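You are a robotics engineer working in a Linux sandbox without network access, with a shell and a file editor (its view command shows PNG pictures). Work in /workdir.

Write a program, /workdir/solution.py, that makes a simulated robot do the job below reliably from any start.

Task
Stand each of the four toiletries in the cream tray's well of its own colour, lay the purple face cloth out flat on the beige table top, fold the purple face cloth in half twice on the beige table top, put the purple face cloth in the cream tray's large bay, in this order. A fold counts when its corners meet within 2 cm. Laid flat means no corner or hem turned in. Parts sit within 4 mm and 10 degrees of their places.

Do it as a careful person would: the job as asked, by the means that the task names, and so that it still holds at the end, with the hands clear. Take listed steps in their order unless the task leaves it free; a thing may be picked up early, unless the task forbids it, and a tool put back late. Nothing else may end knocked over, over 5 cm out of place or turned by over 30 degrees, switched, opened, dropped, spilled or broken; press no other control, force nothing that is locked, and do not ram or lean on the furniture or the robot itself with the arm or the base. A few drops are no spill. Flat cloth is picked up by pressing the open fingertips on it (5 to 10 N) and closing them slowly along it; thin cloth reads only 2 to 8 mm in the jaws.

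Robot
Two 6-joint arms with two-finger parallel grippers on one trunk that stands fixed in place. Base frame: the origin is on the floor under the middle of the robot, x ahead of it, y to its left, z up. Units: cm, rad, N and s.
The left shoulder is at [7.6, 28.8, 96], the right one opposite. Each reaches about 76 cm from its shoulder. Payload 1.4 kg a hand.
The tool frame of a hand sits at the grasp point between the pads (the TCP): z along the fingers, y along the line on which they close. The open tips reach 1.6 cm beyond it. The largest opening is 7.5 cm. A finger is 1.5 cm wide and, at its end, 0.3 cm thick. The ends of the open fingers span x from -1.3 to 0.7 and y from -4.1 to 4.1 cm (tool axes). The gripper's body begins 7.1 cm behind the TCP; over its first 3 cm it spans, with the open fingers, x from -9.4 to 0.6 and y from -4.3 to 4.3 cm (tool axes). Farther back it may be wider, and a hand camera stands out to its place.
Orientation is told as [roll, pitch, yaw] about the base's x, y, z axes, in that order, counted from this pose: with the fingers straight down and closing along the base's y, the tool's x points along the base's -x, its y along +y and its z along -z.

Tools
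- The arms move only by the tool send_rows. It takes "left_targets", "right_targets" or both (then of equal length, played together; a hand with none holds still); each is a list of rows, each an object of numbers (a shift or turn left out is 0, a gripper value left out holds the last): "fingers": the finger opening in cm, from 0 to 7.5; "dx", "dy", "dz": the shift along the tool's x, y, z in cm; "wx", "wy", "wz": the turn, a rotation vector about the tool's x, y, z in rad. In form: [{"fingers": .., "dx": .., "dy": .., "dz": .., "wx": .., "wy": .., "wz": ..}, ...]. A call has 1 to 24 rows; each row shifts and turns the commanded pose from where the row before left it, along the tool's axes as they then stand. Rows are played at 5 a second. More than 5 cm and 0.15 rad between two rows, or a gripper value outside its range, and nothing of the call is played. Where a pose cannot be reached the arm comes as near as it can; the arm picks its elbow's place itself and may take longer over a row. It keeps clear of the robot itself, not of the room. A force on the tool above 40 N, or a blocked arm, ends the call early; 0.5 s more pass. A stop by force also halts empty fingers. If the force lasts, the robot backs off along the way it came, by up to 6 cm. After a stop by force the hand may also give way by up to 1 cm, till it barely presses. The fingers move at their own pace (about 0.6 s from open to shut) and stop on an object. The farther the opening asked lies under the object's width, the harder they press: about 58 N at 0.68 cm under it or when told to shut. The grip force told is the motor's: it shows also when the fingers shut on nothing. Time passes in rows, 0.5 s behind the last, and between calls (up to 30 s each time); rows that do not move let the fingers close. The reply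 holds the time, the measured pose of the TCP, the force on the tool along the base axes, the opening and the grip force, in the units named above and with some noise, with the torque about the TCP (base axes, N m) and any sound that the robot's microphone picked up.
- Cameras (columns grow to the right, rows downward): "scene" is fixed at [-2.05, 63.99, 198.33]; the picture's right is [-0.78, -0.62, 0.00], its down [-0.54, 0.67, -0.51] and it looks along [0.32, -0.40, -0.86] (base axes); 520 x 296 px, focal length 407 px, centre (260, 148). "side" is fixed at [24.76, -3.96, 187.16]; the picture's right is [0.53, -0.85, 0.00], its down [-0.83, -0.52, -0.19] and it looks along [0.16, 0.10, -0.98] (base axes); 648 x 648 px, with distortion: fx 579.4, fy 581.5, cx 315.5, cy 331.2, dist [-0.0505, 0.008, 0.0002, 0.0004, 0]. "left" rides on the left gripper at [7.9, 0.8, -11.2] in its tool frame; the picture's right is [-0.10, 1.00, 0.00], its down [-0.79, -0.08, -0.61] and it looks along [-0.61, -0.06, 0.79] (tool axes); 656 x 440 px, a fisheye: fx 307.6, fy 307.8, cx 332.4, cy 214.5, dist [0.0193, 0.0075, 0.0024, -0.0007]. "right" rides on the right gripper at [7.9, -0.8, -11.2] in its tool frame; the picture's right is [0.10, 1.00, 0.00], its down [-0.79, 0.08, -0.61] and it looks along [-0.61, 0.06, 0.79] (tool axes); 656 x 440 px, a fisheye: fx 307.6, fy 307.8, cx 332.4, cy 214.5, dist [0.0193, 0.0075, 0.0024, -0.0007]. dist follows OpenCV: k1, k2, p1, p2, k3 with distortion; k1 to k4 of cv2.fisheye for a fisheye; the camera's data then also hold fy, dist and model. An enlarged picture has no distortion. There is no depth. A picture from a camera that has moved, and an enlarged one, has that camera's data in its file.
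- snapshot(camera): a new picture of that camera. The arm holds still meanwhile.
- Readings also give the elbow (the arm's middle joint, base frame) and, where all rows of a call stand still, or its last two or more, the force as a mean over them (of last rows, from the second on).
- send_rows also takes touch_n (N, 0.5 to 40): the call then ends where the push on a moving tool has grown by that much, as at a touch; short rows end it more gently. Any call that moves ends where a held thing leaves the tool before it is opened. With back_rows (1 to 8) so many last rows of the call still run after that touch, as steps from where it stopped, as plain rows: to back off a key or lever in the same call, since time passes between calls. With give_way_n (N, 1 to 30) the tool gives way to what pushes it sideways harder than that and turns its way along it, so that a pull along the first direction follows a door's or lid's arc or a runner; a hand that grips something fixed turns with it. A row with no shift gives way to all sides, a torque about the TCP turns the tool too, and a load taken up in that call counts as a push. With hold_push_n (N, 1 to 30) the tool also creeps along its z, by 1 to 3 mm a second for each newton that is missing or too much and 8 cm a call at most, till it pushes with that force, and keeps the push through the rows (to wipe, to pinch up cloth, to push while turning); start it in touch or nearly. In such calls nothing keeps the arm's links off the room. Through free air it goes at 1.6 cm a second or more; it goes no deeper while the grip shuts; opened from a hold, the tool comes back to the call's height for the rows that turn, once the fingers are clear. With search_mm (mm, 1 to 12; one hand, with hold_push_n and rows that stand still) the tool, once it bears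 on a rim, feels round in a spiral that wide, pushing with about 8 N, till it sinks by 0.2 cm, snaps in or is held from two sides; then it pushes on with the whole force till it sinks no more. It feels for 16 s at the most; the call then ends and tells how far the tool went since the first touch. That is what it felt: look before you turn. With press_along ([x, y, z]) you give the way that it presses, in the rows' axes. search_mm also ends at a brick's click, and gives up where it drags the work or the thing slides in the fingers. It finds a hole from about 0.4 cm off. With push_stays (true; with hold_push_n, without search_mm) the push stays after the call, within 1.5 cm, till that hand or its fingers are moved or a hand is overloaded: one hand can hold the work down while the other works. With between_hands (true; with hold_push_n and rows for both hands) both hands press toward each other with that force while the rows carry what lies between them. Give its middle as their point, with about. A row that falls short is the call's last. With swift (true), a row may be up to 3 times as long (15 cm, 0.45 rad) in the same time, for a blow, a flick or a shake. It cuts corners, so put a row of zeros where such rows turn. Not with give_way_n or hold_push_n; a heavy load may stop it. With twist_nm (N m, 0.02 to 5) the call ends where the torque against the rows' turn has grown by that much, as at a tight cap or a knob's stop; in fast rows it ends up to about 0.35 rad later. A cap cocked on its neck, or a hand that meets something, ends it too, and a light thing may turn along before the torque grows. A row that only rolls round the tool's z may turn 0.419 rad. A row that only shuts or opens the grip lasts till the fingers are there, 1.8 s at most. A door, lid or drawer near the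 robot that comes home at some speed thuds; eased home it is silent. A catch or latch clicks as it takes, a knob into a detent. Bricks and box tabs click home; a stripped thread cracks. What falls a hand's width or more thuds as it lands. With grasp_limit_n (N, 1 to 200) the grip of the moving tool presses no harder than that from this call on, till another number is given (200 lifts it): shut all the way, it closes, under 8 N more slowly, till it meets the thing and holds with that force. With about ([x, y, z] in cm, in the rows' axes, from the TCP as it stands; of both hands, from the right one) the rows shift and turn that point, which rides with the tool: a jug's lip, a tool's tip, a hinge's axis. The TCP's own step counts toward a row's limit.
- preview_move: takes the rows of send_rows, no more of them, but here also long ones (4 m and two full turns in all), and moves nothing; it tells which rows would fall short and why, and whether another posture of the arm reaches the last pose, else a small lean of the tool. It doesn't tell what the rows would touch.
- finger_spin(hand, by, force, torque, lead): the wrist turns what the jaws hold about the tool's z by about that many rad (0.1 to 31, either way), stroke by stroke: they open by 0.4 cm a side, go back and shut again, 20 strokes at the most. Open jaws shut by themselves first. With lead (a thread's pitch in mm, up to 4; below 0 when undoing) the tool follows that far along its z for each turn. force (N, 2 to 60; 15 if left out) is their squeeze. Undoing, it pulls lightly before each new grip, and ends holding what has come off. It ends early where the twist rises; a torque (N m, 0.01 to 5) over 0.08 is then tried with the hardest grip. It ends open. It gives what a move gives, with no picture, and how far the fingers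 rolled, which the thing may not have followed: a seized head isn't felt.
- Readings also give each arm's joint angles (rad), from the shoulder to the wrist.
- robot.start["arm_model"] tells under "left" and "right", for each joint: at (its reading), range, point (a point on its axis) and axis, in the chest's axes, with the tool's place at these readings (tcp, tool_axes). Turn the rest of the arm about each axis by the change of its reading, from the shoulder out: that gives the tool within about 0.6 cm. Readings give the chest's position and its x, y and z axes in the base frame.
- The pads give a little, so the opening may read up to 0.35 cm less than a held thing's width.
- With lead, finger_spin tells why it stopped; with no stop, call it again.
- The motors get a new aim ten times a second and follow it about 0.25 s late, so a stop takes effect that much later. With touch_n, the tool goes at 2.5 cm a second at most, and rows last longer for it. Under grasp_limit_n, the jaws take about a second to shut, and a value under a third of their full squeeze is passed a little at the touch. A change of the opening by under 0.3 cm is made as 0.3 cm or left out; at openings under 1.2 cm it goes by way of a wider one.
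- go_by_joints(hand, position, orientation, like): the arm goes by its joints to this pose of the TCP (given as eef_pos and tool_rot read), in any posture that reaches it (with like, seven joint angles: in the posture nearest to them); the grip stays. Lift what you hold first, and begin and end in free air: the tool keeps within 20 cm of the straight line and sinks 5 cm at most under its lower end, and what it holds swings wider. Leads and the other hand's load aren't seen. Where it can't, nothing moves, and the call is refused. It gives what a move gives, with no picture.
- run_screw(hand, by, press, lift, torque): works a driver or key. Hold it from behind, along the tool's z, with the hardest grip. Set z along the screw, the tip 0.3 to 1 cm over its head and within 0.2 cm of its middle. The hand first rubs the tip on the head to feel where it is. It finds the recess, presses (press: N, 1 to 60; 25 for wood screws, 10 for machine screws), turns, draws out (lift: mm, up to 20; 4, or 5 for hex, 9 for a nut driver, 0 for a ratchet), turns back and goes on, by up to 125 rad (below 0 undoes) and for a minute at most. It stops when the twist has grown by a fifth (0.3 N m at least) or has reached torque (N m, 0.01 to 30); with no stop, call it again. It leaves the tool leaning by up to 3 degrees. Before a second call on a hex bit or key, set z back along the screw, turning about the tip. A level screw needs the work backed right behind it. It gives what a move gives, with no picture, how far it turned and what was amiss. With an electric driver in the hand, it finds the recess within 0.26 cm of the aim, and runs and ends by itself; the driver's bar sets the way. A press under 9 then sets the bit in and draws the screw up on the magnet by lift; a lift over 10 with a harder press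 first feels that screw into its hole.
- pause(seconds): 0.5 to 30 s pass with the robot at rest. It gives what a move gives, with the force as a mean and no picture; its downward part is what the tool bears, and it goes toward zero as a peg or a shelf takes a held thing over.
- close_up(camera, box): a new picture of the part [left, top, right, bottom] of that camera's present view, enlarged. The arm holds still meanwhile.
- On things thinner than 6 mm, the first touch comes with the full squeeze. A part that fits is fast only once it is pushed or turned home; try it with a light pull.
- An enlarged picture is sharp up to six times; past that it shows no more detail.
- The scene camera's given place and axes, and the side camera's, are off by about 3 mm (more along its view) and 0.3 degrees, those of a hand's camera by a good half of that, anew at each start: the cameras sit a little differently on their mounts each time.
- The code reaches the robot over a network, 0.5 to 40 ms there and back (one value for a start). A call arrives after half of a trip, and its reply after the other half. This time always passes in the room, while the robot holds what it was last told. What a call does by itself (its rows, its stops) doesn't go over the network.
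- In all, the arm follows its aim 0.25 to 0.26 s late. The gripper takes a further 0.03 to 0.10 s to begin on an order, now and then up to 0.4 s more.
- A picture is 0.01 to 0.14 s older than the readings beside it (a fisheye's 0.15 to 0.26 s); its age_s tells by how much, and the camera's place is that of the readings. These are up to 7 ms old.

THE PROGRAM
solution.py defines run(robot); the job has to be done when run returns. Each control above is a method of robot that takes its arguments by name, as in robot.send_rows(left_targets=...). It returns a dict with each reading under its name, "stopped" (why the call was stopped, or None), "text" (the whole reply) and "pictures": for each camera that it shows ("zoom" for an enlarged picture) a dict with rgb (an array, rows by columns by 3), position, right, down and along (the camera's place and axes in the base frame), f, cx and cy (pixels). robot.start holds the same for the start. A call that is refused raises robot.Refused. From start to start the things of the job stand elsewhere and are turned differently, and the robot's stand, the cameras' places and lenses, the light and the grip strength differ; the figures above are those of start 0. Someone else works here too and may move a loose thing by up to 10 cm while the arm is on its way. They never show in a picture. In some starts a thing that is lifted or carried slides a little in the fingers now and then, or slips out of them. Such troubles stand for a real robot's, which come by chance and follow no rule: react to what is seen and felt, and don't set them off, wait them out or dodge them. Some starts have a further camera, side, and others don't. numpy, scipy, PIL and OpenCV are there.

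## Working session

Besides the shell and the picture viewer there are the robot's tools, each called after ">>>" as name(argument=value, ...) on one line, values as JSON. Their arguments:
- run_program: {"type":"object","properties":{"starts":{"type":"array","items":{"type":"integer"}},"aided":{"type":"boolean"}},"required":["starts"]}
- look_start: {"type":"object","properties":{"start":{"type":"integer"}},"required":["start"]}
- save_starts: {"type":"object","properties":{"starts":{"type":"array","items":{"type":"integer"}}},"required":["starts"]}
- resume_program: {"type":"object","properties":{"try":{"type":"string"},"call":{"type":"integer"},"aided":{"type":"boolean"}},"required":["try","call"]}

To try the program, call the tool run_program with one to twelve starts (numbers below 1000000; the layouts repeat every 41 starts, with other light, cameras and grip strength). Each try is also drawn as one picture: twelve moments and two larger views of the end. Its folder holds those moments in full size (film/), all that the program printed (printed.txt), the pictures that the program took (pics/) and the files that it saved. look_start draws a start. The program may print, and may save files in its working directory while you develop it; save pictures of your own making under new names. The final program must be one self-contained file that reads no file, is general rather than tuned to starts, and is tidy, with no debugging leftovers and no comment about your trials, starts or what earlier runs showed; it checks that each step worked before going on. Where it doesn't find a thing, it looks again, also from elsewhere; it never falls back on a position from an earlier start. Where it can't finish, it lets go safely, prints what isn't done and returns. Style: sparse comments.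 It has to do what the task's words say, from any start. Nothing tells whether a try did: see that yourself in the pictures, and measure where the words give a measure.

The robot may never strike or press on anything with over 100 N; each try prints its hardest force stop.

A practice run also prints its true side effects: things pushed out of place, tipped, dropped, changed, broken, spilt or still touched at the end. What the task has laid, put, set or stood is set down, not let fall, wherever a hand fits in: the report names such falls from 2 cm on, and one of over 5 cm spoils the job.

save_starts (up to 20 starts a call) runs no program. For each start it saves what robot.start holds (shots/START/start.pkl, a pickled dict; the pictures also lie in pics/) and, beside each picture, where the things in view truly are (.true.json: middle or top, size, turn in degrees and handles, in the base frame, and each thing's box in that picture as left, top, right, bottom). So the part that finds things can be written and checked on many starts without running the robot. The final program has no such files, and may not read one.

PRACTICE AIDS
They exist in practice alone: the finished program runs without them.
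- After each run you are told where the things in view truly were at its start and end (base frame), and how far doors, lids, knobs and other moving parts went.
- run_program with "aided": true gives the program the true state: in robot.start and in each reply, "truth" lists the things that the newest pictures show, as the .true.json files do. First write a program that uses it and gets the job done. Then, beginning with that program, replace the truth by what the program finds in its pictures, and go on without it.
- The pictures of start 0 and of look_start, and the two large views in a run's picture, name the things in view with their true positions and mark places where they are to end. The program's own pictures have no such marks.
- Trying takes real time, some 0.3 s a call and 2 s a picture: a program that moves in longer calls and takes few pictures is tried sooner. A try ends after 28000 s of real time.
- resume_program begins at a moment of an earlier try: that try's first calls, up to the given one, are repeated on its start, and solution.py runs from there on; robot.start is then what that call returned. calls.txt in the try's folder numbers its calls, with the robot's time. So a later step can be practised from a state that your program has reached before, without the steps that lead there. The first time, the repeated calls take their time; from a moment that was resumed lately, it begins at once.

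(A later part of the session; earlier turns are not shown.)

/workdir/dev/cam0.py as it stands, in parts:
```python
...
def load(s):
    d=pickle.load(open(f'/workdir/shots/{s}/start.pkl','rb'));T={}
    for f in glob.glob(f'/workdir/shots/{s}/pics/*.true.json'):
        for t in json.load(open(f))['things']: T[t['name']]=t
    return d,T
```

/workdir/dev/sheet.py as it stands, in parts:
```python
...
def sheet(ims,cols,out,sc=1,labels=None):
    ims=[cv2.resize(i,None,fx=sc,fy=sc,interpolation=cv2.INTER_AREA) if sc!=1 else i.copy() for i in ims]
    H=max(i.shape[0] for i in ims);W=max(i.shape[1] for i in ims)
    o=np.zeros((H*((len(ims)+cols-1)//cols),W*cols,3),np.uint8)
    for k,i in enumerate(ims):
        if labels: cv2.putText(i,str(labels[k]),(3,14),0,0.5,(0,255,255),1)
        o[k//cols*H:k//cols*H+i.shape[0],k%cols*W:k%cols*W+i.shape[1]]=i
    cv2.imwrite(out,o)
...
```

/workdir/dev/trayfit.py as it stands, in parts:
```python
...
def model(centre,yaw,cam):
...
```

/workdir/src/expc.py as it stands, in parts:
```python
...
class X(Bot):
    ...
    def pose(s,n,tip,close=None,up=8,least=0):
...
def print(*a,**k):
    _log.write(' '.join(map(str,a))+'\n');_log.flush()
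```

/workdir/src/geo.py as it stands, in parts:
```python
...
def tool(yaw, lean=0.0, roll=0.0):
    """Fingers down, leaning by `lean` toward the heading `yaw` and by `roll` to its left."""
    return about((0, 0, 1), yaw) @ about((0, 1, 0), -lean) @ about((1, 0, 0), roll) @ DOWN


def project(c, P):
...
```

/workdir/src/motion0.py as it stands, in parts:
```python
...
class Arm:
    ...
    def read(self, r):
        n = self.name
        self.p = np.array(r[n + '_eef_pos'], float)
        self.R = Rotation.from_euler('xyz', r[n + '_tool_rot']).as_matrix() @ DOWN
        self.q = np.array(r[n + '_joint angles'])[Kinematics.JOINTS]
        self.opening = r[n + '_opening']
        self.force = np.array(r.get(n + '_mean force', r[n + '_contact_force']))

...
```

```bash
cd /workdir; cat dev/trayfit.py dev/calib0.py dev/calib1.py dev/cam0.py dev/sheet.py src/exp3.py dev/layouts.py
```

```text
import sys,pickle;sys.path[:0]=['src','dev']
from base import *
from cam0 import load
from sheet import sheet
WELL=dict(green=(-11.55,1.4,(-1,1,0)),pink=(-3.85,2.5,(1,-1,0)),orange=(3.85,1.75,(1,0,-1)),blue=(11.55,2.1,(-1,0,1)))
ZR=76.2
def moved(c,x):
    R=turn(x[:3]);d=dict(c,position=c['position']+x[3:6])
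    for k in('right','down','along'):d[k]=R@c[k]
    return d
def sample(img,uv):
    uv=(uv-.5).astype(np.float32);return cv2.remap(img,uv[...,0],uv[...,1],cv2.INTER_LINEAR,borderMode=cv2.BORDER_CONSTANT,borderValue=float('nan'))
def model(centre,yaw,cam):
    Rz=about((0,0,1),yaw);S=[]
    t=np.linspace(-1,1,24)
    for x in(-14.3,14.3,5.75): S.append((np.c_[t*0+x,t*14.5,t*0+77.5],np.tile([1.,0,0],(24,1)),None))
    for y in(-15.8,15.8): S.append((np.c_[t*13,t*0+y,t*0+77.5],np.tile([0.,1,0],(24,1)),None))
    S=[(P@Rz.T+[*centre[:2],0],N@Rz.T,w) for P,N,w in S]
    a=np.linspace(0,2*np.pi,32,endpoint=False);N=np.c_[np.cos(a),np.sin(a),a*0]
    for n,(y,r,w) in WELL.items():
        c=Rz@[10,y,ZR]+[*centre[:2],0]
        far=((c+N*r-cam)*N).sum(1)>0
        S.append(((c+N*(r+.52))[far],N[far],w));S.append(((c+N*(r+.14))[~far],-N[~far],w))
    return S
def fit(c,centre,yaw,x0,ranges=(1.5,1,.6,.4,.3),show=None):
    img=cv2.GaussianBlur(c['rgb'].astype(np.float32),(0,0),.7);x=np.array(x0,float)
    for rg in ranges:
        cc=moved(c,x);Ps=[];Ns=[];U=[]
        o=np.arange(-rg-.5,rg+.5,.04)
        for P,N,w in model(centre,yaw,cc['position']):
            if not len(P):continue
            Q=P[:,None]+N[:,None]*o[:,None];v=sample(img,project(cc,Q))
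            ok=np.isfinite(v).all((1,2))&(np.nan_to_num(v).max(2).min(1)>45)
            v=np.nan_to_num(v)
            if w is None:
                g=np.log(v.mean(2)+5);k=8;resp=np.minimum(g-np.roll(g,k,1),g-np.roll(g,-k,1))*.5+(2*g-np.roll(g,k,1)-np.roll(g,-k,1))*.25;thr=.03
                resp=ndimage.gaussian_filter1d(resp,2,axis=1)
            else:
                g=v@np.array(w,np.float32);resp=-ndimage.gaussian_filter1d(g,1.5,axis=1,order=1);thr=3
            resp[:,abs(o)>rg]=-9;i=resp.argmax(1);ok&=resp.max(1)>thr
            Ps.append(P[ok]);Ns.append(N[ok]);U.append(project(cc,Q[np.arange(len(P)),i])[ok])
        P,N,U=map(np.concatenate,(Ps,Ns,U))
        d0=rays(c,U)
        def res(x):
            d=d0@turn(x[:3]).T;o=c['position']+x[3:]
            return np.r_[((on_plane(o,d,P[:,2])-P[:,:2])*N[:,:2]).sum(1),x[:3]*.3,x[3:]*.02]
        r=least_squares(res,x,loss='cauchy',f_scale=rg*.15);x=r.x
    if show is not None:
        im=c['rgb'][:,:,::-1].copy()
        for P,N,w in model(centre,yaw,c['position']):
            for u in project(moved(c,x),P):cv2.circle(im,tuple(u.astype(int)),1,(0,0,255),-1)
        show.append(im)
    return x,(abs(r.fun[:-6])<.08).sum(),len(P)
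def best(c,centre,yaw,tcp,show=None,seeds=None):
    out=[]
    for a in seeds or [(0,0,0),(.05,0,0),(-.05,0,0),(0,.05,0),(0,-.05,0),(0,0,.06),(0,0,-.06)]:
        a=np.array(a,float);x0=np.r_[a,turn(a)@(c['position']-tcp)+tcp-c['position']]
        out.append(fit(c,centre,yaw,x0))
    x=max(out,key=lambda o:o[1])[0]
    return fit(c,centre,yaw,x,(.4,.3,.25),show)
if __name__=='__main__':
  show=[]
  for run in ('005_start4','005_start6'):
    L=pickle.load(open(f'runs/{run}/log.pkl','rb'));s=L['start'];T={t['name']:t for t in s['truth']}
    tr=T['cream shower kit tray'];a=Arm('left',s)
    for e in [dict(kind='left',pic=s['pictures']['left'],p=a.p,R=a.R,q=a.q)]+L['log']:
        if e['kind']!='left':continue
        c=e['pic'];x,n,m=best(c,tr['centre'],np.radians(tr['yaw']),e['p'],show)
        dt=turn(x[:3])@(e['p']-c['position'])+c['position']+x[3:]-e['p']
        print(run,e['q'].round(2),'rot',np.degrees(x[:3]).round(1),'tool',np.degrees(e['R'].T@x[:3]).round(1),'dcam',x[3:].round(2),'dtcp',dt.round(2),n,m)
  sheet(show,5,'view/m.png',.58)
import sys,glob;sys.path[:0]=['src','dev']
from trayfit import *
from multiprocessing import Pool
def job(f):
    L=pickle.load(open(f,'rb'));s=L['start'];T={t['name']:t for t in s['truth']};T.update(L.get('T',{}))
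    tr=T['cream shower kit tray'];out=[]
    for e in L['log']:
        if e['kind'] not in('left','right'):continue
        c=e['pic']
        try:x,n,m=best(c,tr['centre'],np.radians(tr['yaw']),e['p'])
        except Exception as ex: continue
        if n<70:continue
        img=cv2.GaussianBlur(c['rgb'].astype(np.float32),(0,0),.7);cc=moved(c,x);o=np.arange(-.8,.8,.04);rg=.25;Ps=[];Ns=[];U=[]
        for P,N,w in model(tr['centre'],np.radians(tr['yaw']),cc['position']):
            if not len(P):continue
            Q=P[:,None]+N[:,None]*o[:,None];v=sample(img,project(cc,Q))
            ok=np.isfinite(v).all((1,2))&(np.nan_to_num(v).max(2).min(1)>45);v=np.nan_to_num(v)
            if w is None:
                g=np.log(v.mean(2)+5);k=8;resp=np.minimum(g-np.roll(g,k,1),g-np.roll(g,-k,1))*.5+(2*g-np.roll(g,k,1)-np.roll(g,-k,1))*.25;thr=.03
                resp=ndimage.gaussian_filter1d(resp,2,axis=1)
            else:
                g=v@np.array(w,np.float32);resp=-ndimage.gaussian_filter1d(g,1.5,axis=1,order=1);thr=3
            resp[:,abs(o)>rg]=-9;i=resp.argmax(1);ok&=(resp.max(1)>thr)&(abs(o[i])<.15)
            Ps.append(P[ok]);Ns.append(N[ok]);U.append(project(cc,Q[np.arange(len(P)),i])[ok])
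        P,N,U=map(np.concatenate,(Ps,Ns,U))
        out.append(dict(kind=e['kind'],p=e['p'],R=e['R'],q=e['q'],x=x,n=n,P=P,N=N,d=rays(c,U),o=c['position']))
    return f,dict(model=s['arm_model'],chest=s['chest position'],views=out,tray=tr)
if __name__=='__main__':
    r=dict(Pool(2).map(job,sorted(glob.glob('runs/00[57]*/log.pkl'))))
    pickle.dump(r,open('dev/calib0.pkl','wb'))
    for f,v in list(r.items())[2:5]:
        for e in v['views']:
            x=e['x'];dt=turn(x[:3])@(e['p']-e['o'])+e['o']+x[3:]-e['p']
            print(f[9:16],e['kind'][0],e['q'].round(1),'tool',np.degrees(e['R'].T@x[:3]).round(1),'dtcp',dt.round(1),e['n'])
import sys,pickle;exec(open('src/geo.py').read());exec(open('src/motion0.py').read())
R=pickle.load(open('dev/calib0.pkl','rb'))
def torque(k,q):
    p,Rt,P,A=k.forward(q)
    M=[(2,P[1]*.5+P[2]*.5,1.0),(3,P[2]*.5+P[3]*.5,1.0),(4,P[3]*.5+P[4]*.5,.4),(5,P[5],.4),(6,p+Rt@[-.5,0,-10],.7)]
    return np.array([sum(np.cross(c-P[j],[0,0,-9.8*m])@A[j]/100 for n,c,m in M if j<n) for j in range(6)])
def fit(v,arm,mode,sag=np.zeros(6),free=0):
    k=Kinematics(v['model'][arm],np.array(v['chest']));V=[e for e in v['views'] if e['kind']==arm and e['n']>90]
    if len(V)<3:return
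    pre=[]
    for e in V:
        p,Rt,P,A=k.forward(e['q']);pre.append((P,A,torque(k,e['q'])))
    c=np.array(v['tray']['centre'])
    def res(x):
        r=[]
        for i,(e,(P,A,tau)) in enumerate(zip(V,pre)):
            dq=x[:6]+sag*tau+(x[13+6*i:19+6*i] if free else 0)
            w=A.T@dq+e['R']@x[6:9];t=(np.cross(A,e['o']-P)*dq[:,None]).sum(0)+e['R']@x[9:12]
            Rz=about((0,0,1),x[12]);PP=(e['P']-c)@Rz.T+c
            r.append(((on_plane(e['o']+t,e['d']@turn(w).T,PP[:,2])-PP[:,:2])*(e['N']@Rz.T)[:,:2]).sum(1)[::2]/.1)
        pri=[x[:6]/(1e-5 if mode==0 else .04),x[6:9]/(.004 if mode==1 else .05),x[9:12]/(.2 if mode==1 else .8),[x[12]/.005]]
        if free:pri.append(x[13:]/free)
        return np.concatenate(r+pri)
    n=13+(6*len(V) if free else 0)
    r=least_squares(res,np.zeros(n),x_scale='jac');return r.x,np.sqrt(np.mean(r.fun[:-n]**2))*.1,len(V),[t for _,_,t in pre]
if __name__=='__main__':
  np.set_printoptions(suppress=True,linewidth=200)
  for f,v in R.items():
    o=[fit(v,'left',m) for m in (0,1,2)]+[fit(v,'left',1,free=.01)]
    if o[0] is None:continue
    x=o[3][0];print(f[9:16],o[0][2],[round(a[1],3) for a in o],'off',np.degrees(x[:6]).round(1),'mt',x[9:12].round(2),'sd',np.degrees(x[13:].reshape(-1,6).std(0)).round(2))
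import numpy as np,cv2,pickle,json,glob
def project(c,P):
    d=np.asarray(P,float)-c['position'];x,y,z=d@c['right'],d@c['down'],d@c['along']
    m=c.get('model');f=c['f'];fy=c.get('fy',f)
    if m=='fisheye':
        r=np.hypot(x,y)+1e-9;t=np.arctan2(r,z);k=c['dist'];t2=t*t
        s=t*(1+t2*(k[0]+t2*(k[1]+t2*(k[2]+t2*k[3]))))/r;a,b=x*s,y*s
    else:
        z=np.maximum(z,1e-3);a,b=x/z,y/z
        if m=='radial':
            k=c['dist'];r2=a*a+b*b;s=1+r2*(k[0]+r2*(k[1]+r2*k[4]))
            a,b=a*s+2*k[2]*a*b+k[3]*(r2+2*a*a),b*s+k[2]*(r2+2*b*b)+2*k[3]*a*b
    return np.stack([c['cx']+f*a,c['cy']+fy*b],-1)
def top(c,x0,x1,y0,y1,z,s):
    X,Y=np.meshgrid(np.arange(x1,x0,-1/s),np.arange(y1,y0,-1/s),indexing='ij')
    uv=project(c,np.stack([X,Y,np.full_like(X,z)],-1)).astype(np.float32)
    return cv2.remap(c['rgb'],uv[...,0],uv[...,1],cv2.INTER_LINEAR)
def load(s):
    d=pickle.load(open(f'/workdir/shots/{s}/start.pkl','rb'));T={}
    for f in glob.glob(f'/workdir/shots/{s}/pics/*.true.json'):
        for t in json.load(open(f))['things']: T[t['name']]=t
    return d,T
import sys,cv2,numpy as np,glob
def sheet(ims,cols,out,sc=1,labels=None):
    ims=[cv2.resize(i,None,fx=sc,fy=sc,interpolation=cv2.INTER_AREA) if sc!=1 else i.copy() for i in ims]
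    H=max(i.shape[0] for i in ims);W=max(i.shape[1] for i in ims)
    o=np.zeros((H*((len(ims)+cols-1)//cols),W*cols,3),np.uint8)
    for k,i in enumerate(ims):
        if labels: cv2.putText(i,str(labels[k]),(3,14),0,0.5,(0,255,255),1)
        o[k//cols*H:k//cols*H+i.shape[0],k%cols*W:k%cols*W+i.shape[1]]=i
    cv2.imwrite(out,o)
if __name__=='__main__':
    cols,sc=int(sys.argv[1]),float(sys.argv[2]);fs=sys.argv[3:]
    sheet([cv2.imread(f) for f in fs],cols,'/workdir/view/m.png',sc,[f.split('/')[-1][:-4] for f in fs])
import pickle,time
D=np.radians
def run(robot):
    b=Bot(robot); s=robot.start
    T={t['name']:t for t in s['truth']}
    log=[];t0=time.time();print('T0',t0)
    tray=np.array(T['cream shower kit tray']['centre'])
    caps=np.mean([T[n]['centre'] for n in ('shower gel bottle','shampoo bottle','hand cream jar','deodorant stick') if n in T],0)
    L,R=b.arms['left'],b.arms['right']
    def look(**g):
        G={}
        for n,(x,y,z,yaw,lean,roll) in g.items():
            a=b.arms[n];p=np.array([x,y,z],float);Rt=tool(D(yaw),D(lean),D(roll))
            if a.kin.inverse(p,Rt,a.q)[1]>0.03:G[n]=(p,Rt)
            else: print('skip',n,g[n])
        if not G:return
        b.move(rest=1,**G)
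        for n in G:
            a=b.arms[n];r=robot.snapshot(camera=n)
            for t in r['truth']:T[t['name']]=t
            log.append(dict(kind=n,pic=r['pictures'][n],p=a.p,R=a.R,q=a.q,aim=G[n],F=a.force))
    def zoom(cam,p,w):
        c=s['pictures'][cam];u,v=project(c,p);r=c['f']*w/np.linalg.norm(np.array(p)-c['position'])
        H,W=c['rgb'].shape[:2];ru=r*W/H
        z=robot.close_up(camera=cam,box=[int(max(0,u-ru)),int(max(0,v-r)),int(min(W,u+ru)),int(min(H,v+r))])
        for t in z['truth']:T[t['name']]=t
        log.append(dict(kind='zoom',pic=z['pictures']['zoom']))
    b.move(right=(np.array([22,-30,97.]),tool(0,0)),left=(np.array([25,25,97.]),tool(0,0)))
    look(left=(20,45,98,0,0,0),right=(20,-24,98,20,0,0))
    log.append(dict(kind='scene',pic=robot.snapshot(camera='scene')['pictures']['scene']))
    zoom('scene',tray,19);zoom('scene',caps,14);zoom('scene',T['purple face cloth']['centre'],18)
    tx,ty=tray[:2];cx,cy=caps[:2]
    look(left=(tx-10,ty,98,0,0,0),right=(cx-6,cy,98,0,0,0))
    look(left=(tx-4,ty+5,90,35,0,0),right=(cx,cy+4,95,50,0,0))
    look(left=(tx-4,ty-6,95,-55,0,0),right=(cx+8,cy+8,96,-35,0,0))
    look(left=(tx-16,ty,92,0,20,0),right=(cx+12,cy+10,94,10,15,-15))
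    look(left=(tx-12,ty+6,96,0,10,-20),right=(38,0,96,80,0,0))
    look(left=(22,45,98,0,0,0),right=(36,8,92,50,15,0))
    look(right=(20,-24,98,20,0,0))
    look(left=(30,5,97,-10,0,0))
    look(left=(45,8,90,-10,15,0))
    look(left=(40,5,94,-70,0,0))
    pickle.dump(dict(log=log,start=s,T=T),open('log.pkl','wb'));print('T1',time.time())
import sys,pickle;sys.path[:0]=['src','dev']
from base import *
from cam0 import load
from sheet import sheet
def yellow(rgb):
    f=cv2.GaussianBlur(rgb.astype(np.float32),(0,0),1)+3
    return np.log(f[...,0]*.6+f[...,1]*.4)-np.log(f[...,2]),f.mean(2)
def samp(img,uv):
    u=np.round(uv-.5).astype(int);ok=(u[...,0]>=0)&(u[...,1]>=0)&(u[...,0]<img.shape[1])&(u[...,1]<img.shape[0])
    return np.where(ok,img[np.clip(u[...,1],0,img.shape[0]-1),np.clip(u[...,0],0,img.shape[1]-1)],0)
out={}
for s in range(41):
    maps=[];T={}
    for ss in (s,s+41):
        if ss>=60:continue
        d,t=load(ss);T.update(t)
        for n in('scene','side'):
            c=d['pictures'][n]
            if c['position'][0]>90:continue
            y,v=yellow(c['rgb']);tb=t['beige table top']['top']
            X,Y=np.meshgrid(np.arange(-35,35,2.)+tb[0],np.arange(-55,55,2.)+tb[1]);uv=project(c,np.stack([X,Y,X*0+74],-1))
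            yy,vv=samp(y,uv),samp(v,uv);k=vv>90;y0=np.median(yy[k]);v0=np.median(vv[k]);yw=np.percentile(yy[vv>v0],10)
            w=(y<(y0+yw)/2)&(v>.6*v0);tab=(y>(y0+yw)/2)&(v>.6*v0)
            maps.append((c,ndimage.gaussian_filter(w*1.-tab,1)))
    sheetp=np.array([(-9.65+13.4*h,u,74+26.5*h) for u in np.linspace(-20,20,21) for h in (.04,.96)]+[(-9.65+13.4*h,u,74+26.5*h) for u in(-20,20) for h in np.linspace(0,1,15)])
    outp=np.array([(-10.8,u,74) for u in np.linspace(-20,20,21)]+[(-9.65+13.4*h,u,74+26.5*h) for u in(-22,22) for h in np.linspace(0,1,15)]+[(4.3,u,101.5) for u in np.linspace(-20,20,21)])
    best=(-1e9,)
    X,Y=np.meshgrid(np.arange(62,95,1.),np.arange(5,75,1.));C=np.c_[X.ravel(),Y.ravel(),0*X.ravel()]
    for a in np.arange(-24,25,3):
        R=about((0,0,1),np.radians(a));sc=0
        for c,m in maps:
            sc=sc+samp(m,project(c,C[:,None]+sheetp@R.T)).mean(1)-samp(m,project(c,C[:,None]+outp@R.T)).mean(1)
        i=np.argmax(sc)
        if sc[i]>best[0]:best=(sc[i],*C[i,:2],a)
    caps=np.mean([T[n]['centre'] for n in ('shower gel bottle','shampoo bottle','hand cream jar','deodorant stick')],0)
    leaf=np.array(best[1:])
    if 'leaflet' in T: tl=[*T['leaflet']['centre'][:2],T['leaflet']['yaw']+90]
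    else: tl=None
    out[s]=dict(leaf=np.array(tl if tl else leaf),tray=[*T['cream shower kit tray']['centre'][:2],T['cream shower kit tray']['yaw']],red=[*caps[:2],T['shampoo bottle']['yaw']],table=T['beige table top']['top'],cloth=T['purple face cloth']['own_corners'])
    if tl or s in(4,6,14):print(s,leaf,round(best[0],2),tl)
pickle.dump(out,open('dev/layouts.pkl','wb'))
```

View /workdir/start0/pics/000_side.png

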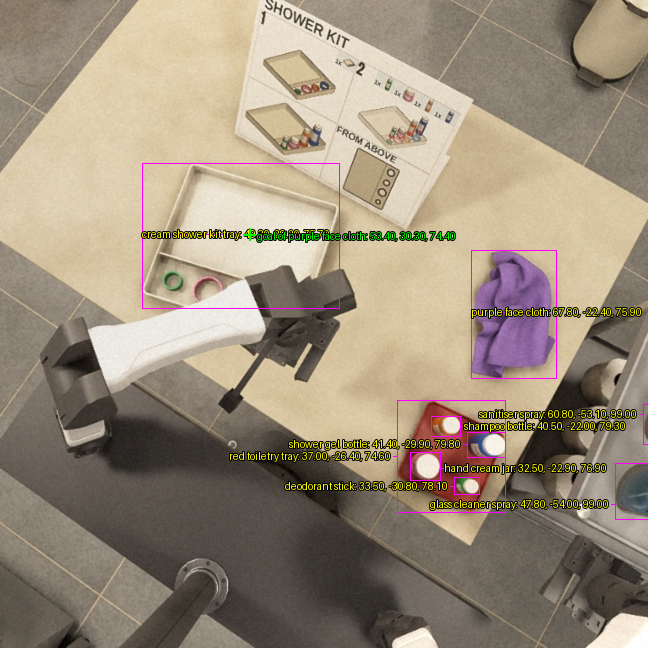

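```bash
cd /workdir; cat > dev/t.py <<'E'
import sys,pickle,numpy as np,cv2
sys.path[:0]=['dev']
from sheet import sheet
L=pickle.load(open('runs/007_start12/log.pkl','rb'))
ims=[];lab=[]
for i,e in enumerate(L['log']):
    if e['kind'] in('left','right'):
        ims.append(e['pic']['rgb'][:,:,::-1]);lab.append(f"{i} {e['kind']} {e['p'].round()}")
sheet(ims,4,'view/m.png',.6,lab)
print([ (t['name'],t.get('centre',t.get('top')),t.get('size'),t.get('yaw')) for t in L['T'].values()])
E
python3 dev/t.py
```

```text
[('cream shower kit tray', [37.9, 51.9, 75.7], [29.0, 32.0, 3.5], 9.0), ('shower gel bottle', [34.0, -19.5, 79.8], [4.2, 4.2, 10.9], -94.0), ('shampoo bottle', [34.5, -11.5, 79.3], [3.5, 3.5, 9.9], -94.0), ('hand cream jar', [26.5, -11.0, 76.9], [5.0, 5.0, 5.0], -94.0), ('deodorant stick', [26.0, -19.0, 78.1], [2.8, 2.8, 7.4], -94.0), ('purple face cloth', [56.8, -11.8, 75.7], None, None), ('beige table top', [54.5, 33.0, 74.0], [121.0, 79.0], -90.0), ("cream tray's large bay", [33.6, 51.2, 74.4], [19.2, 30.8], 9.0), ('red toiletry tray', [30.2, -15.3, 74.6], [16.0, 16.0, 1.2], -94.0), ('glass cleaner trigger', [34.4, -43.6, 108.2], None, None), ('glass cleaner spray', [37.8, -44.0, 99.0], [9.4, 6.0, 28.0], -6.0), ('sanitiser trigger', [47.4, -42.8, 108.2], None, None), ('descaler spray', [38.5, -53.5, 99.0], [9.4, 6.0, 28.0], 13.0), ('descaler trigger', [35.2, -54.2, 108.2], None, None), ('sanitiser spray', [50.8, -43.1, 99.0], [9.4, 6.0, 28.0], -5.0), ('degreaser trigger', [48.0, -52.6, 108.2], None, None), ('leaflet', [72.2, 35.8, 87.3], [42.0, 19.3, 26.5], -82.0), ('bathroom cleaner trigger', [60.4, -41.7, 108.2], None, None), ('bathroom cleaner spray', [63.7, -42.2, 99.0], [9.4, 6.0, 28.0], -8.0)]
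```

View /workdir/view/m.png

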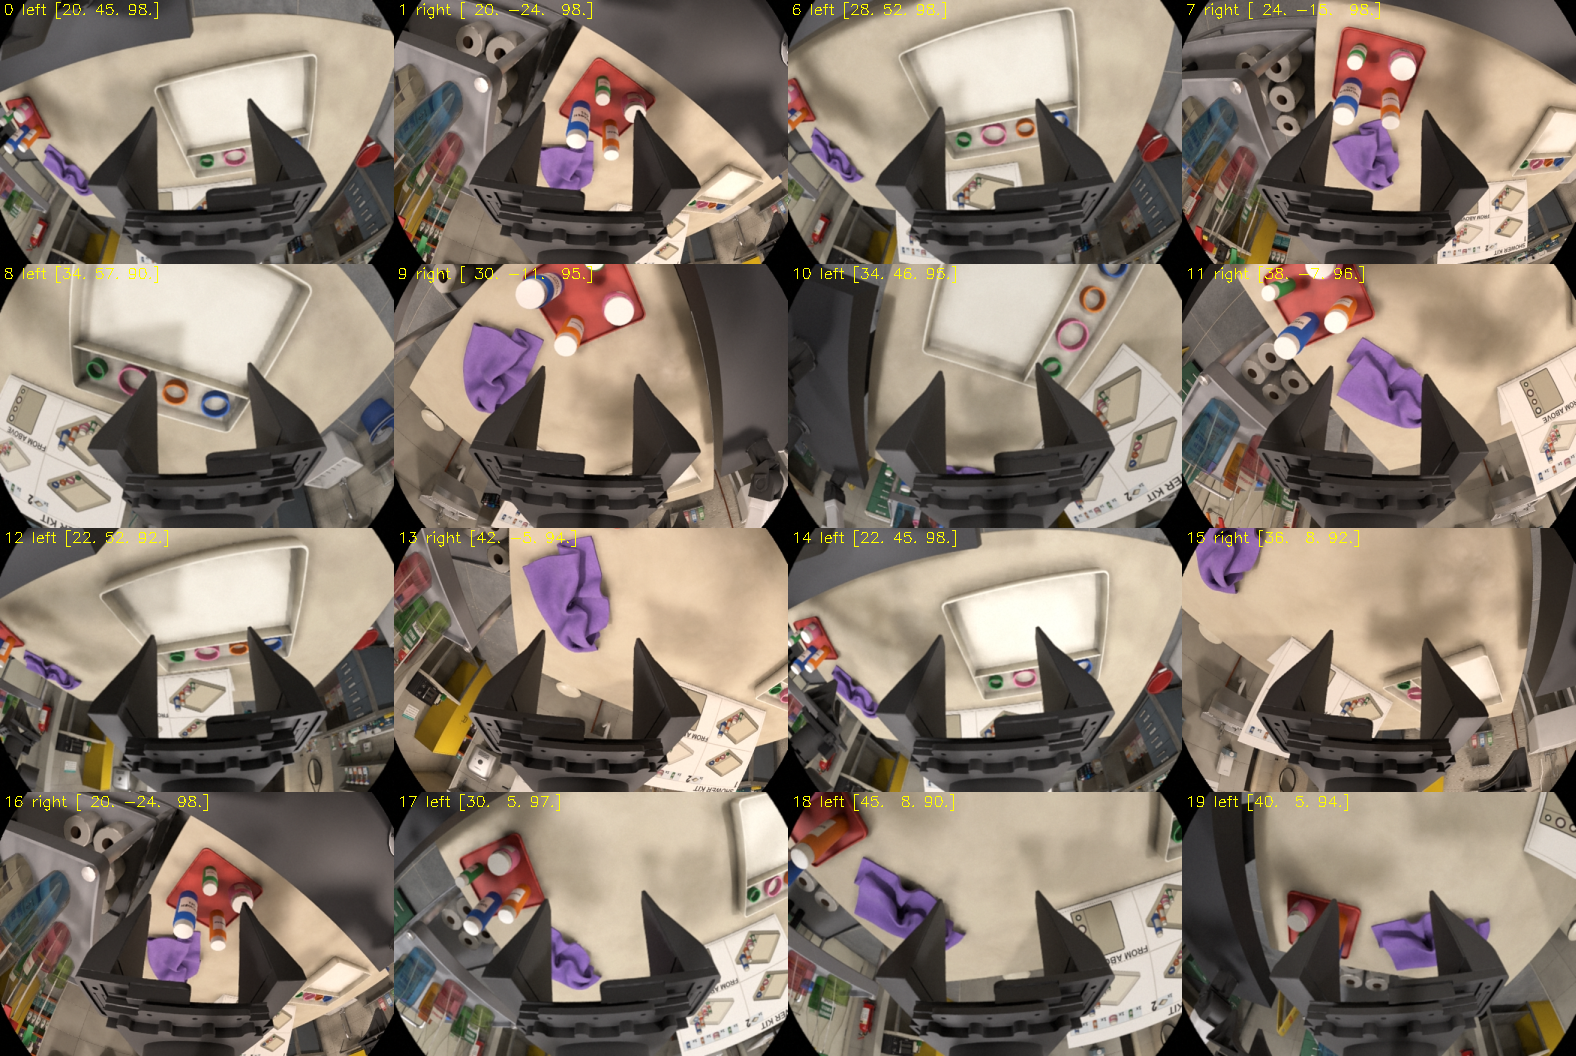

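```bash
cd /workdir; cat > dev/t.py <<'E'
import sys,pickle,numpy as np,cv2,glob
exec(open('src/geo.py').read())
np.set_printoptions(suppress=True,linewidth=220,precision=2)
for f in sorted(glob.glob('runs/007*/log.pkl'))[:7]:
  L=pickle.load(open(f,'rb'))
  for arm in('left','right'):
    out=[]
    for e in L['log']:
        if e['kind']!=arm:continue
        c=e['pic'];X,Y=np.meshgrid(np.arange(27,60,1.),np.arange(-15,70,1.));uv=project(c,np.c_[X.ravel(),Y.ravel(),X.ravel()*0+74]).astype(int)
        uv=uv[(uv[:,0]>=0)&(uv[:,0]<656)&(uv[:,1]>=0)&(uv[:,1]<440)];v=c['rgb'][uv[:,1],uv[:,0]].astype(float)
        v=v[(v[:,0]>80)&(v[:,1]>1.03*v[:,2])&(v[:,1]>.65*v[:,0])&(v[:,1]<1.15*v[:,0])];m=np.median(v,0)
        out.append('%d/%.2f/%.2f'%(m[1],m[0]/m[1],m[2]/m[1]))
    print(f[9:16],arm[0],' '.join(out))
s=L['start'];print(s['arm_model']['left']);print([k for k in s],[k for k in L['log'][0]['pic']])
E
python3 dev/t.py
```

```text
start1/ l 187/1.07/0.88 179/1.07/0.87 202/1.05/0.88 191/1.06/0.88 173/1.07/0.87 185/1.07/0.88 184/1.07/0.87 194/1.06/0.87 184/1.07/0.87
start1/ r 197/1.01/0.89 161/1.01/0.90 184/1.02/0.90 178/1.01/0.90 168/1.01/0.90
start12 l 184/1.08/0.89 182/1.08/0.88 184/1.08/0.88 161/1.08/0.89 179/1.08/0.88 191/1.08/0.88 192/1.08/0.88 176/1.09/0.88 173/1.09/0.87
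start12 r 190/1.15/0.85 178/1.15/0.85 165/1.15/0.84 167/1.15/0.83 191/1.15/0.84 181/1.14/0.85 186/1.15/0.85
start14 l 187/1.04/0.86 161/1.06/0.86 160/1.05/0.85 146/1.05/0.86 164/1.05/0.85 164/1.05/0.85 173/1.05/0.86 173/1.05/0.86 154/1.05/0.86 160/1.06/0.85
start14 r 234/1.04/0.86 211/1.07/0.85 185/1.06/0.85 189/1.06/0.85 215/1.07/0.86 227/1.05/0.86 236/1.05/0.86
start17 l 191/1.05/0.82 185/1.04/0.82 170/1.04/0.82 170/1.04/0.81 171/1.05/0.81 166/1.05/0.81 173/1.05/0.82 155/1.05/0.81 159/1.06/0.82
start17 r 176/1.14/0.80 177/1.14/0.79 158/1.15/0.78 165/1.14/0.78 178/1.13/0.79
start2/ l 182/1.07/0.82 188/1.06/0.83 202/1.06/0.83 174/1.07/0.80 204/1.07/0.82 185/1.07/0.82 172/1.07/0.82 205/1.07/0.81 182/1.07/0.81 191/1.07/0.81
start2/ r 182/1.12/0.81 188/1.13/0.81 141/1.13/0.83 150/1.13/0.79 175/1.13/0.80 182/1.13/0.80 184/1.12/0.81
start21 l 168/1.02/0.86 171/1.02/0.87 168/1.02/0.85 164/1.02/0.85 164/1.02/0.85 164/1.02/0.85 166/1.02/0.87
start21 r 179/1.11/0.83 165/1.11/0.82 161/1.12/0.83 170/1.11/0.82 173/1.11/0.83
start27 l 174/1.06/0.86 157/1.06/0.86 168/1.07/0.86 157/1.06/0.86 152/1.07/0.86 163/1.06/0.86 143/1.06/0.85
start27 r 172/1.01/0.90 163/1.01/0.90 159/1.00/0.89 179/1.00/0.89
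{'at': [0.00454, 0.14957, 0.0, 1.74498, 1.24442, 1.57289, 0.00419], 'range': [[-2.58309, 3.01942], [-1.53589, 2.05949], [0.0, 0.0], [0.03491, 3.05433], [-1.53589, 1.53589], [0.03491, 3.10669], [-2.05949, 2.05949]], 'point': [[6.0, 30.0, -4.09], [8.0, 29.99, 0.0], [8.0, 29.99, 0.0], [11.94, 29.97, 26.1], [37.07, 29.86, 24.0], [41.04, 29.84, 16.61], [37.1, 29.87, 13.07]], 'axis': [[0.0, 0.0, -1.0], [0.0045, 1.0, 0.0], [0.0, 0.0, 0.0], [0.0045, 1.0, 0.0], [0.0045, 1.0, 0.0], [1.0, -0.0045, 0.0025], [-0.0025, -0.002, 1.0]], 'slides': [False, False, False, False, False, False, False], 'tcp': [32.73, 29.9, -0.04], 'tool_axes': [[-1.0, 0.0003, -0.0025], [0.0003, 1.0, 0.002], [0.0025, 0.002, -1.0]]}
['stopped', 'text', 'time_s', 'left_eef_pos', 'left_tool_rot', 'left_contact_force', 'left_moment', 'left_opening', 'left_grip_force', 'left_joint angles', 'left_elbow', 'right_eef_pos', 'right_tool_rot', 'right_contact_force', 'right_moment', 'right_opening', 'right_grip_force', 'right_joint angles', 'right_elbow', 'chest position', 'chest axes', 'truth', 'pictures', 'arm_model'] ['position', 'right', 'down', 'along', 'f', 'cx', 'cy', 'fy', 'dist', 'model', 'age_s', 'rgb']
```

```bash
cd /workdir; mkdir -p old; mv src/* old/; cat > src/a_geo.py <<'E'
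"""Packs the shower kit: four toiletries into their wells, then the face cloth flat, folded twice and into the bay."""
import itertools
import math

import cv2
import numpy as np
from scipy import ndimage
from scipy.spatial.transform import Rotation

TABLE_Z = 74.0
TABLE_SIZE = np.array([79.0, 121.0])
FLOOR_Z = 74.4
RIM_Z = 77.5
RING_Z = 76.2
KIT_HALF = np.array([14.5, 16.0])
BAY_X = -4.3
WELL_X = 10.0
RED_HALF = 8.0
CLOTH_SIDE = 29.5

# colour: radius, height, place of its well across the cream tray
TOILETRIES = {'pink': (2.5, 5.0, -3.85), 'green': (1.4, 7.4, -11.55),
              'orange': (1.75, 9.9, 3.85), 'blue': (2.1, 10.9, 11.55)}

DOWN = np.diag([-1.0, 1.0, -1.0])
UP = np.array([0.0, 0.0, 1.0])
TIP = np.array([-0.3, 0.0, 1.6])
rad = np.radians


def norm(v):
    return np.linalg.norm(v, axis=-1)


def unit(v):
    v = np.asarray(v, float)
    return v / (norm(v)[..., None] + 1e-12)


def wrap(angle, period=2 * np.pi):
    return (angle + period / 2) % period - period / 2


def bearing(v):
    return np.arctan2(v[..., 1], v[..., 0])


def toward(angle):
    return np.stack([np.cos(angle), np.sin(angle)], -1)


def left_of(v):
    return np.stack([-v[..., 1], v[..., 0]], -1)


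def lifted(xy, z):
    xy = np.asarray(xy, float)[..., :2]
    return np.concatenate([xy, np.broadcast_to(z, xy.shape[:-1])[..., None]], -1)


def placed(pose, xy):
    """Points of a frame (x, y, yaw) in the base frame."""
    xy, u = np.asarray(xy, float), toward(pose[2])
    return pose[:2] + xy[..., :1] * u + xy[..., 1:2] * left_of(u)


def within(pose, xy):
    d, u = np.asarray(xy, float)[..., :2] - pose[:2], toward(pose[2])
    return np.stack([d @ u, d @ left_of(u)], -1)


def box_distance(xy, half):
    d = np.abs(xy) - half
    return norm(np.maximum(d, 0)) + np.minimum(d.max(-1), 0)


def turn(vec):
    vec = np.asarray(vec, float)
    return Rotation.from_rotvec(vec.reshape(-1, 3)).as_matrix().reshape(vec.shape + (3,))


def rotvec(R):
    return Rotation.from_matrix(R.reshape(-1, 3, 3)).as_rotvec().reshape(R.shape[:-1])


def flipped(R):
    return np.swapaxes(R, -1, -2)


def apply(R, v):
    return (R @ np.asarray(v, float)[..., None])[..., 0]


def tool(yaw, lean=0.0, roll=0.0):
    """Fingers down, leaning by `lean` toward the heading `yaw` and by `roll` to its left."""
    yaw, lean, roll = (np.asarray(a, float)[..., None] for a in (yaw, lean, roll))
    return turn(yaw * UP) @ turn(lean * [0, -1, 0]) @ turn(roll * [1, 0, 0]) @ DOWN


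def by_tip(tip, R):
    return np.asarray(tip, float) - apply(R, TIP), R


def blend(a, b, t):
    t = np.asarray(t, float)[..., None]
    return a[0] + (b[0] - a[0]) * t, a[1] @ turn(rotvec(a[1].T @ b[1]) * t)


class Kinematics:
    JOINTS = [0, 1, 3, 4, 5, 6]

    def __init__(self, model, chest):
        j = self.JOINTS
        self.at, self.range = np.array(model['at'])[j], np.array(model['range'])[j]
        self.point = np.array(model['point'])[j] + chest
        self.axis = unit(np.array(model['axis'])[j])
        self.tcp = np.array(model['tcp']) + chest
        self.axes = Rotation.from_matrix(np.array(model['tool_axes']).T).as_matrix()
        self.base = self.point[0][:2]

    def forward(self, q):
        """Tool place and axes, and a point on each joint with its axis."""
        steps = turn((q - self.at)[..., None] * self.axis)
        R, t = np.broadcast_to(np.eye(3), q.shape[:-1] + (3, 3)), np.zeros(q.shape[:-1] + (3,))
        points, axes = [], []
        for j, (p, a) in enumerate(zip(self.point, self.axis)):
            points.append(R @ p + t)
            axes.append(R @ a)
            R = R @ steps[..., j, :, :]
            t = points[-1] - R @ p
        return R @ self.tcp + t, R @ self.axes, np.stack(points, -2), np.stack(axes, -2)

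    def inverse(self, p, R):
        """Joint angles, and their least distance to a limit (negative where the pose is out of reach)."""
        p, R = np.broadcast_arrays(np.asarray(p, float)[..., None], R)
        p = p[..., 0]
        heading = bearing(p[..., :2] - 4 * R[..., :2, 0] - 14 * R[..., :2, 2] - self.base)
        q = np.tile(self.at, heading.shape + (1,))
        q[..., 0] = heading * self.axis[0, 2]
        q[..., 1:4] = 0.7, 1.5, 0.7
        q[..., 5] = wrap(bearing(R[..., 1]) - np.pi / 2 - heading) * self.axis[5, 2]
        for _ in range(16):
            pp, RR, points, axes = self.forward(q)
            e = np.concatenate([p - pp, 20 * rotvec(R @ flipped(RR))], -1)
            if np.abs(e).max() < 0.02:
                break
            Jt = np.concatenate([np.cross(axes, pp[..., None, :] - points), 20 * axes], -1)
            dq = np.linalg.solve(Jt @ flipped(Jt) + 0.3 * np.eye(6), Jt @ e[..., None])[..., 0]
            q = q + dq * np.minimum(1, 0.5 / (np.abs(dq).max(-1, keepdims=True) + 1e-9))
        margin = np.minimum(q - self.range[:, 0], self.range[:, 1] - q).min(-1)
        return q, np.where(np.abs(e).max(-1) < 0.05, margin, -1.0)
E
cat > src/b_view.py <<'E'


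def blur(image, sigma):
    return cv2.GaussianBlur(image.astype(np.float32), (0, 0), sigma)


def sample(image, uv):
    """Values at pixel places; NaN outside the picture."""
    uv = np.asarray(uv)
    flat = (np.atleast_2d(uv.reshape(-1, 2) if uv.ndim < 3 else uv.reshape(-1, uv.shape[-2], 2)) - 0.5).astype(np.float32)
    flat = flat if flat.ndim == 3 else flat[None]
    values = cv2.remap(image.astype(np.float32, copy=False), flat[..., 0], flat[..., 1], cv2.INTER_LINEAR,
                       borderMode=cv2.BORDER_CONSTANT, borderValue=[float('nan')] * 4)
    return values.reshape(uv.shape[:-1] + image.shape[2:])


def grown(mask, pixels):
    disc = cv2.getStructuringElement(cv2.MORPH_ELLIPSE, (2 * abs(pixels) + 1,) * 2)
    return (cv2.dilate if pixels > 0 else cv2.erode)(mask.astype(np.uint8), disc) > 0


def blobs(mask, least):
    labels, count = ndimage.label(mask)
    sizes = np.bincount(labels.ravel(), minlength=count + 1)
    return [labels == k for k in np.argsort(-sizes) if k and sizes[k] >= least]


class View:
    """A picture of a hand's fisheye, with its colours balanced on the table top."""
    HUES = {'red': (345, 12, 0.42), 'orange': (12, 42, 0.42), 'green': (115, 175, 0.3), 'blue': (205, 236, 0.48),
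            'purple': (243, 285, 0.25), 'pink': (300, 345, 0.22)}

    def __init__(self, picture, tint=None):
        self.raw = picture['rgb']
        self.focal = np.array([picture['f'], picture['fy']])
        self.centre = np.array([picture['cx'], picture['cy']])
        self.dist = picture['dist']
        self.origin = np.array(picture['position'], float)
        self.axes = np.array([picture[k] for k in ('right', 'down', 'along')], float).T
        self.balance(tint)

    def balance(self, tint):
        smooth = blur(self.raw, 0.7)
        grid = np.stack(np.meshgrid(np.arange(27.0, 60), np.arange(-15.0, 70)), -1)
        v = sample(smooth, self.project(lifted(grid, TABLE_Z))).reshape(-1, 3)
        v = v[v[:, 1] > 80]
        v = v[(v[:, 1] > 1.04 * v[:, 2]) & (v[:, 1] > 0.75 * v[:, 0]) & (v[:, 1] < 1.1 * v[:, 0])]
        level = np.median(v[:, 1]) if len(v) > 50 else 180.0
        if tint is None:
            v = v[v.max(1) < 235]
            tint = np.median(v / v[:, 1:2], 0)
        self.tint = tint
        self.rgb = (smooth * (160 / (level * tint))).astype(np.float32)
        self.grey = self.rgb.mean(2)
        soft = blur(self.rgb, 0.9)
        self.hue, self.saturation, self.value = cv2.split(cv2.cvtColor(soft, cv2.COLOR_RGB2HSV))
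        self.burnt = smooth.max(2) > 243
        self.coolness = (soft[..., 2] - soft[..., :2].mean(2)) / (self.value + 1)
        self.table = (self.saturation < 0.12) & (self.value > 85) & ((np.abs(self.coolness) < 0.055) | self.burnt)

    def colour(self, name):
        low, high, least = self.HUES[name]
        return ((self.hue - low) % 360 < (high - low) % 360) & (self.saturation > least) & (self.value > 35)

    def project(self, points):
        d = (np.asarray(points, float) - self.origin) @ self.axes
        r = norm(d[..., :2]) + 1e-9
        t = np.arctan2(r, d[..., 2])
        return self.centre + self.focal * d[..., :2] * (t * self.bend(np.minimum(t, 1.5)) / r)[..., None]

    def bend(self, t):
        return 1 + t * t * np.polyval(self.dist[::-1], t * t)

    def local_rays(self, uv):
        a = (np.asarray(uv, float) - self.centre) / self.focal
        r = norm(a) + 1e-9
        t = r
        for _ in range(6):
            t = r / self.bend(t)
        return np.concatenate([a * (np.sin(t) / r)[..., None], np.cos(t)[..., None]], -1)

    def rays(self, uv):
        return self.local_rays(uv) @ self.axes.T

    def on_plane(self, uv, z):
        d = self.rays(uv)
        return self.origin[:2] + d[..., :2] * ((z - self.origin[2]) / np.minimum(d[..., 2], -0.02))[..., None]

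    def at(self, image, points):
        return sample(image, self.project(points))

    def edges(self, image, points, outward, reach, least, ridge=0.0):
        """Looks within `reach` pixels of each point, along `outward`, for the steepest fall of the image,
        or for a bright line `ridge` cm wide. Gives the pixels and which of them were found."""
        uv = self.project(points)
        along = (self.project(points + 0.01 * outward) - uv) / 0.01
        steps = np.arange(-reach - 9, reach + 9.1, 0.5)
        profile = sample(image, uv[:, None] + unit(along)[:, None] * steps[:, None])
        seen = np.isfinite(profile).all(1)
        profile = np.nan_to_num(profile)
        if ridge:
            index = np.arange(len(steps))
            side = np.clip(np.round(2 * ridge * norm(along)), 4, 16).astype(int)[:, None]
            a, b = (profile - np.take_along_axis(profile, np.clip(index + s * side, 0, index[-1]), 1) for s in (1, -1))
            response = ndimage.gaussian_filter1d(np.minimum(a, b) / 2 + (a + b) / 4, 1.5, axis=1)
        else:
            response = -ndimage.gaussian_filter1d(profile, 1.5, axis=1, order=1) * 2
        best = np.where(np.abs(steps) <= reach, response, -1e9).argmax(1)
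        a, b, c = (response[np.arange(len(best)), best + k] for k in (-1, 0, 1))
        shift = steps[best] + 0.25 * np.clip((a - c) / np.minimum(a - 2 * b + c, -1e-9), -1, 1)
        return uv + unit(along) * shift[:, None], seen & (b > least) & (b >= np.maximum(a, c))
E
cat > dev/lib.py <<'E'
import sys,glob,pickle,time
sys.path[:0]=['/workdir/dev']
from sheet import sheet
for _f in sorted(glob.glob('/workdir/src/[a-w]_*.py')): exec(compile(open(_f).read(),_f,'exec'))
np.set_printoptions(suppress=True,linewidth=220,precision=2)
E
cat > dev/t.py <<'E'
exec(open('dev/lib.py').read())
ims=[]
PAL=dict(red=(0,0,255),orange=(0,160,255),green=(0,255,0),blue=(255,80,0),purple=(200,0,120),pink=(255,100,255))
for f in sorted(glob.glob('runs/007*/log.pkl')):
  L=pickle.load(open(f,'rb'));E=[e for e in L['log'] if e['kind'] in('left','right')]
  for arm in('left','right'):
    ee=[e for e in E if e['kind']==arm];e=ee[1]
    v=View(e['pic'],View(ee[0]['pic']).tint)
    im=np.repeat((v.grey*.35)[...,None],3,2).astype(np.uint8);im[v.table]=(200,220,220)
    for k,c in PAL.items(): im[v.colour(k)]=c
    ims.append(im)
sheet(ims,5,'view/m.png',.55)
k=Kinematics(L['start']['arm_model']['right'],np.array(L['start']['chest position']))
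t=time.time();Y,Le=np.meshgrid(rad(np.arange(-180,180,15)),rad(np.arange(0,45,5)));q,m=k.inverse([45,0,78],tool(Y.ravel(),Le.ravel()));print(time.time()-t);print((m.reshape(Y.shape)>0)*1)
t=time.time();print(k.inverse([45,0,78],tool(0,.3)),time.time()-t)
E
python3 dev/t.py
```

```text
0.06781458854675293
[[0 0 0 0 0 0 0 1 1 1 1 1 1 1 0 0 1 1 1 1 1 1 1 0]
 [0 0 0 0 0 0 0 1 1 1 1 1 1 1 1 1 1 1 1 1 1 1 1 0]
 [0 0 0 0 0 0 0 1 1 1 1 1 1 1 1 1 1 1 1 1 1 1 1 0]
 [0 0 0 0 0 0 0 1 1 1 1 1 1 1 1 1 1 1 1 1 1 1 1 0]
 [0 0 0 0 0 0 0 1 1 1 1 1 1 1 1 1 1 1 1 1 1 1 1 0]
 [0 0 0 0 0 0 0 0 1 1 1 1 1 1 1 1 1 1 1 1 1 1 1 0]
 [0 0 0 0 0 0 0 0 1 1 1 1 1 1 1 1 1 1 1 1 1 1 0 0]
 [0 0 0 0 0 0 0 0 1 1 1 1 1 1 1 1 1 1 1 1 1 1 0 0]
 [0 0 0 0 0 0 0 0 1 1 1 1 1 1 1 1 1 1 1 1 1 1 0 0]]
(array([0.66, 0.94, 1.24, 0.72, 1.75, 0.64]), array(0.81)) 0.0012247562408447266
```

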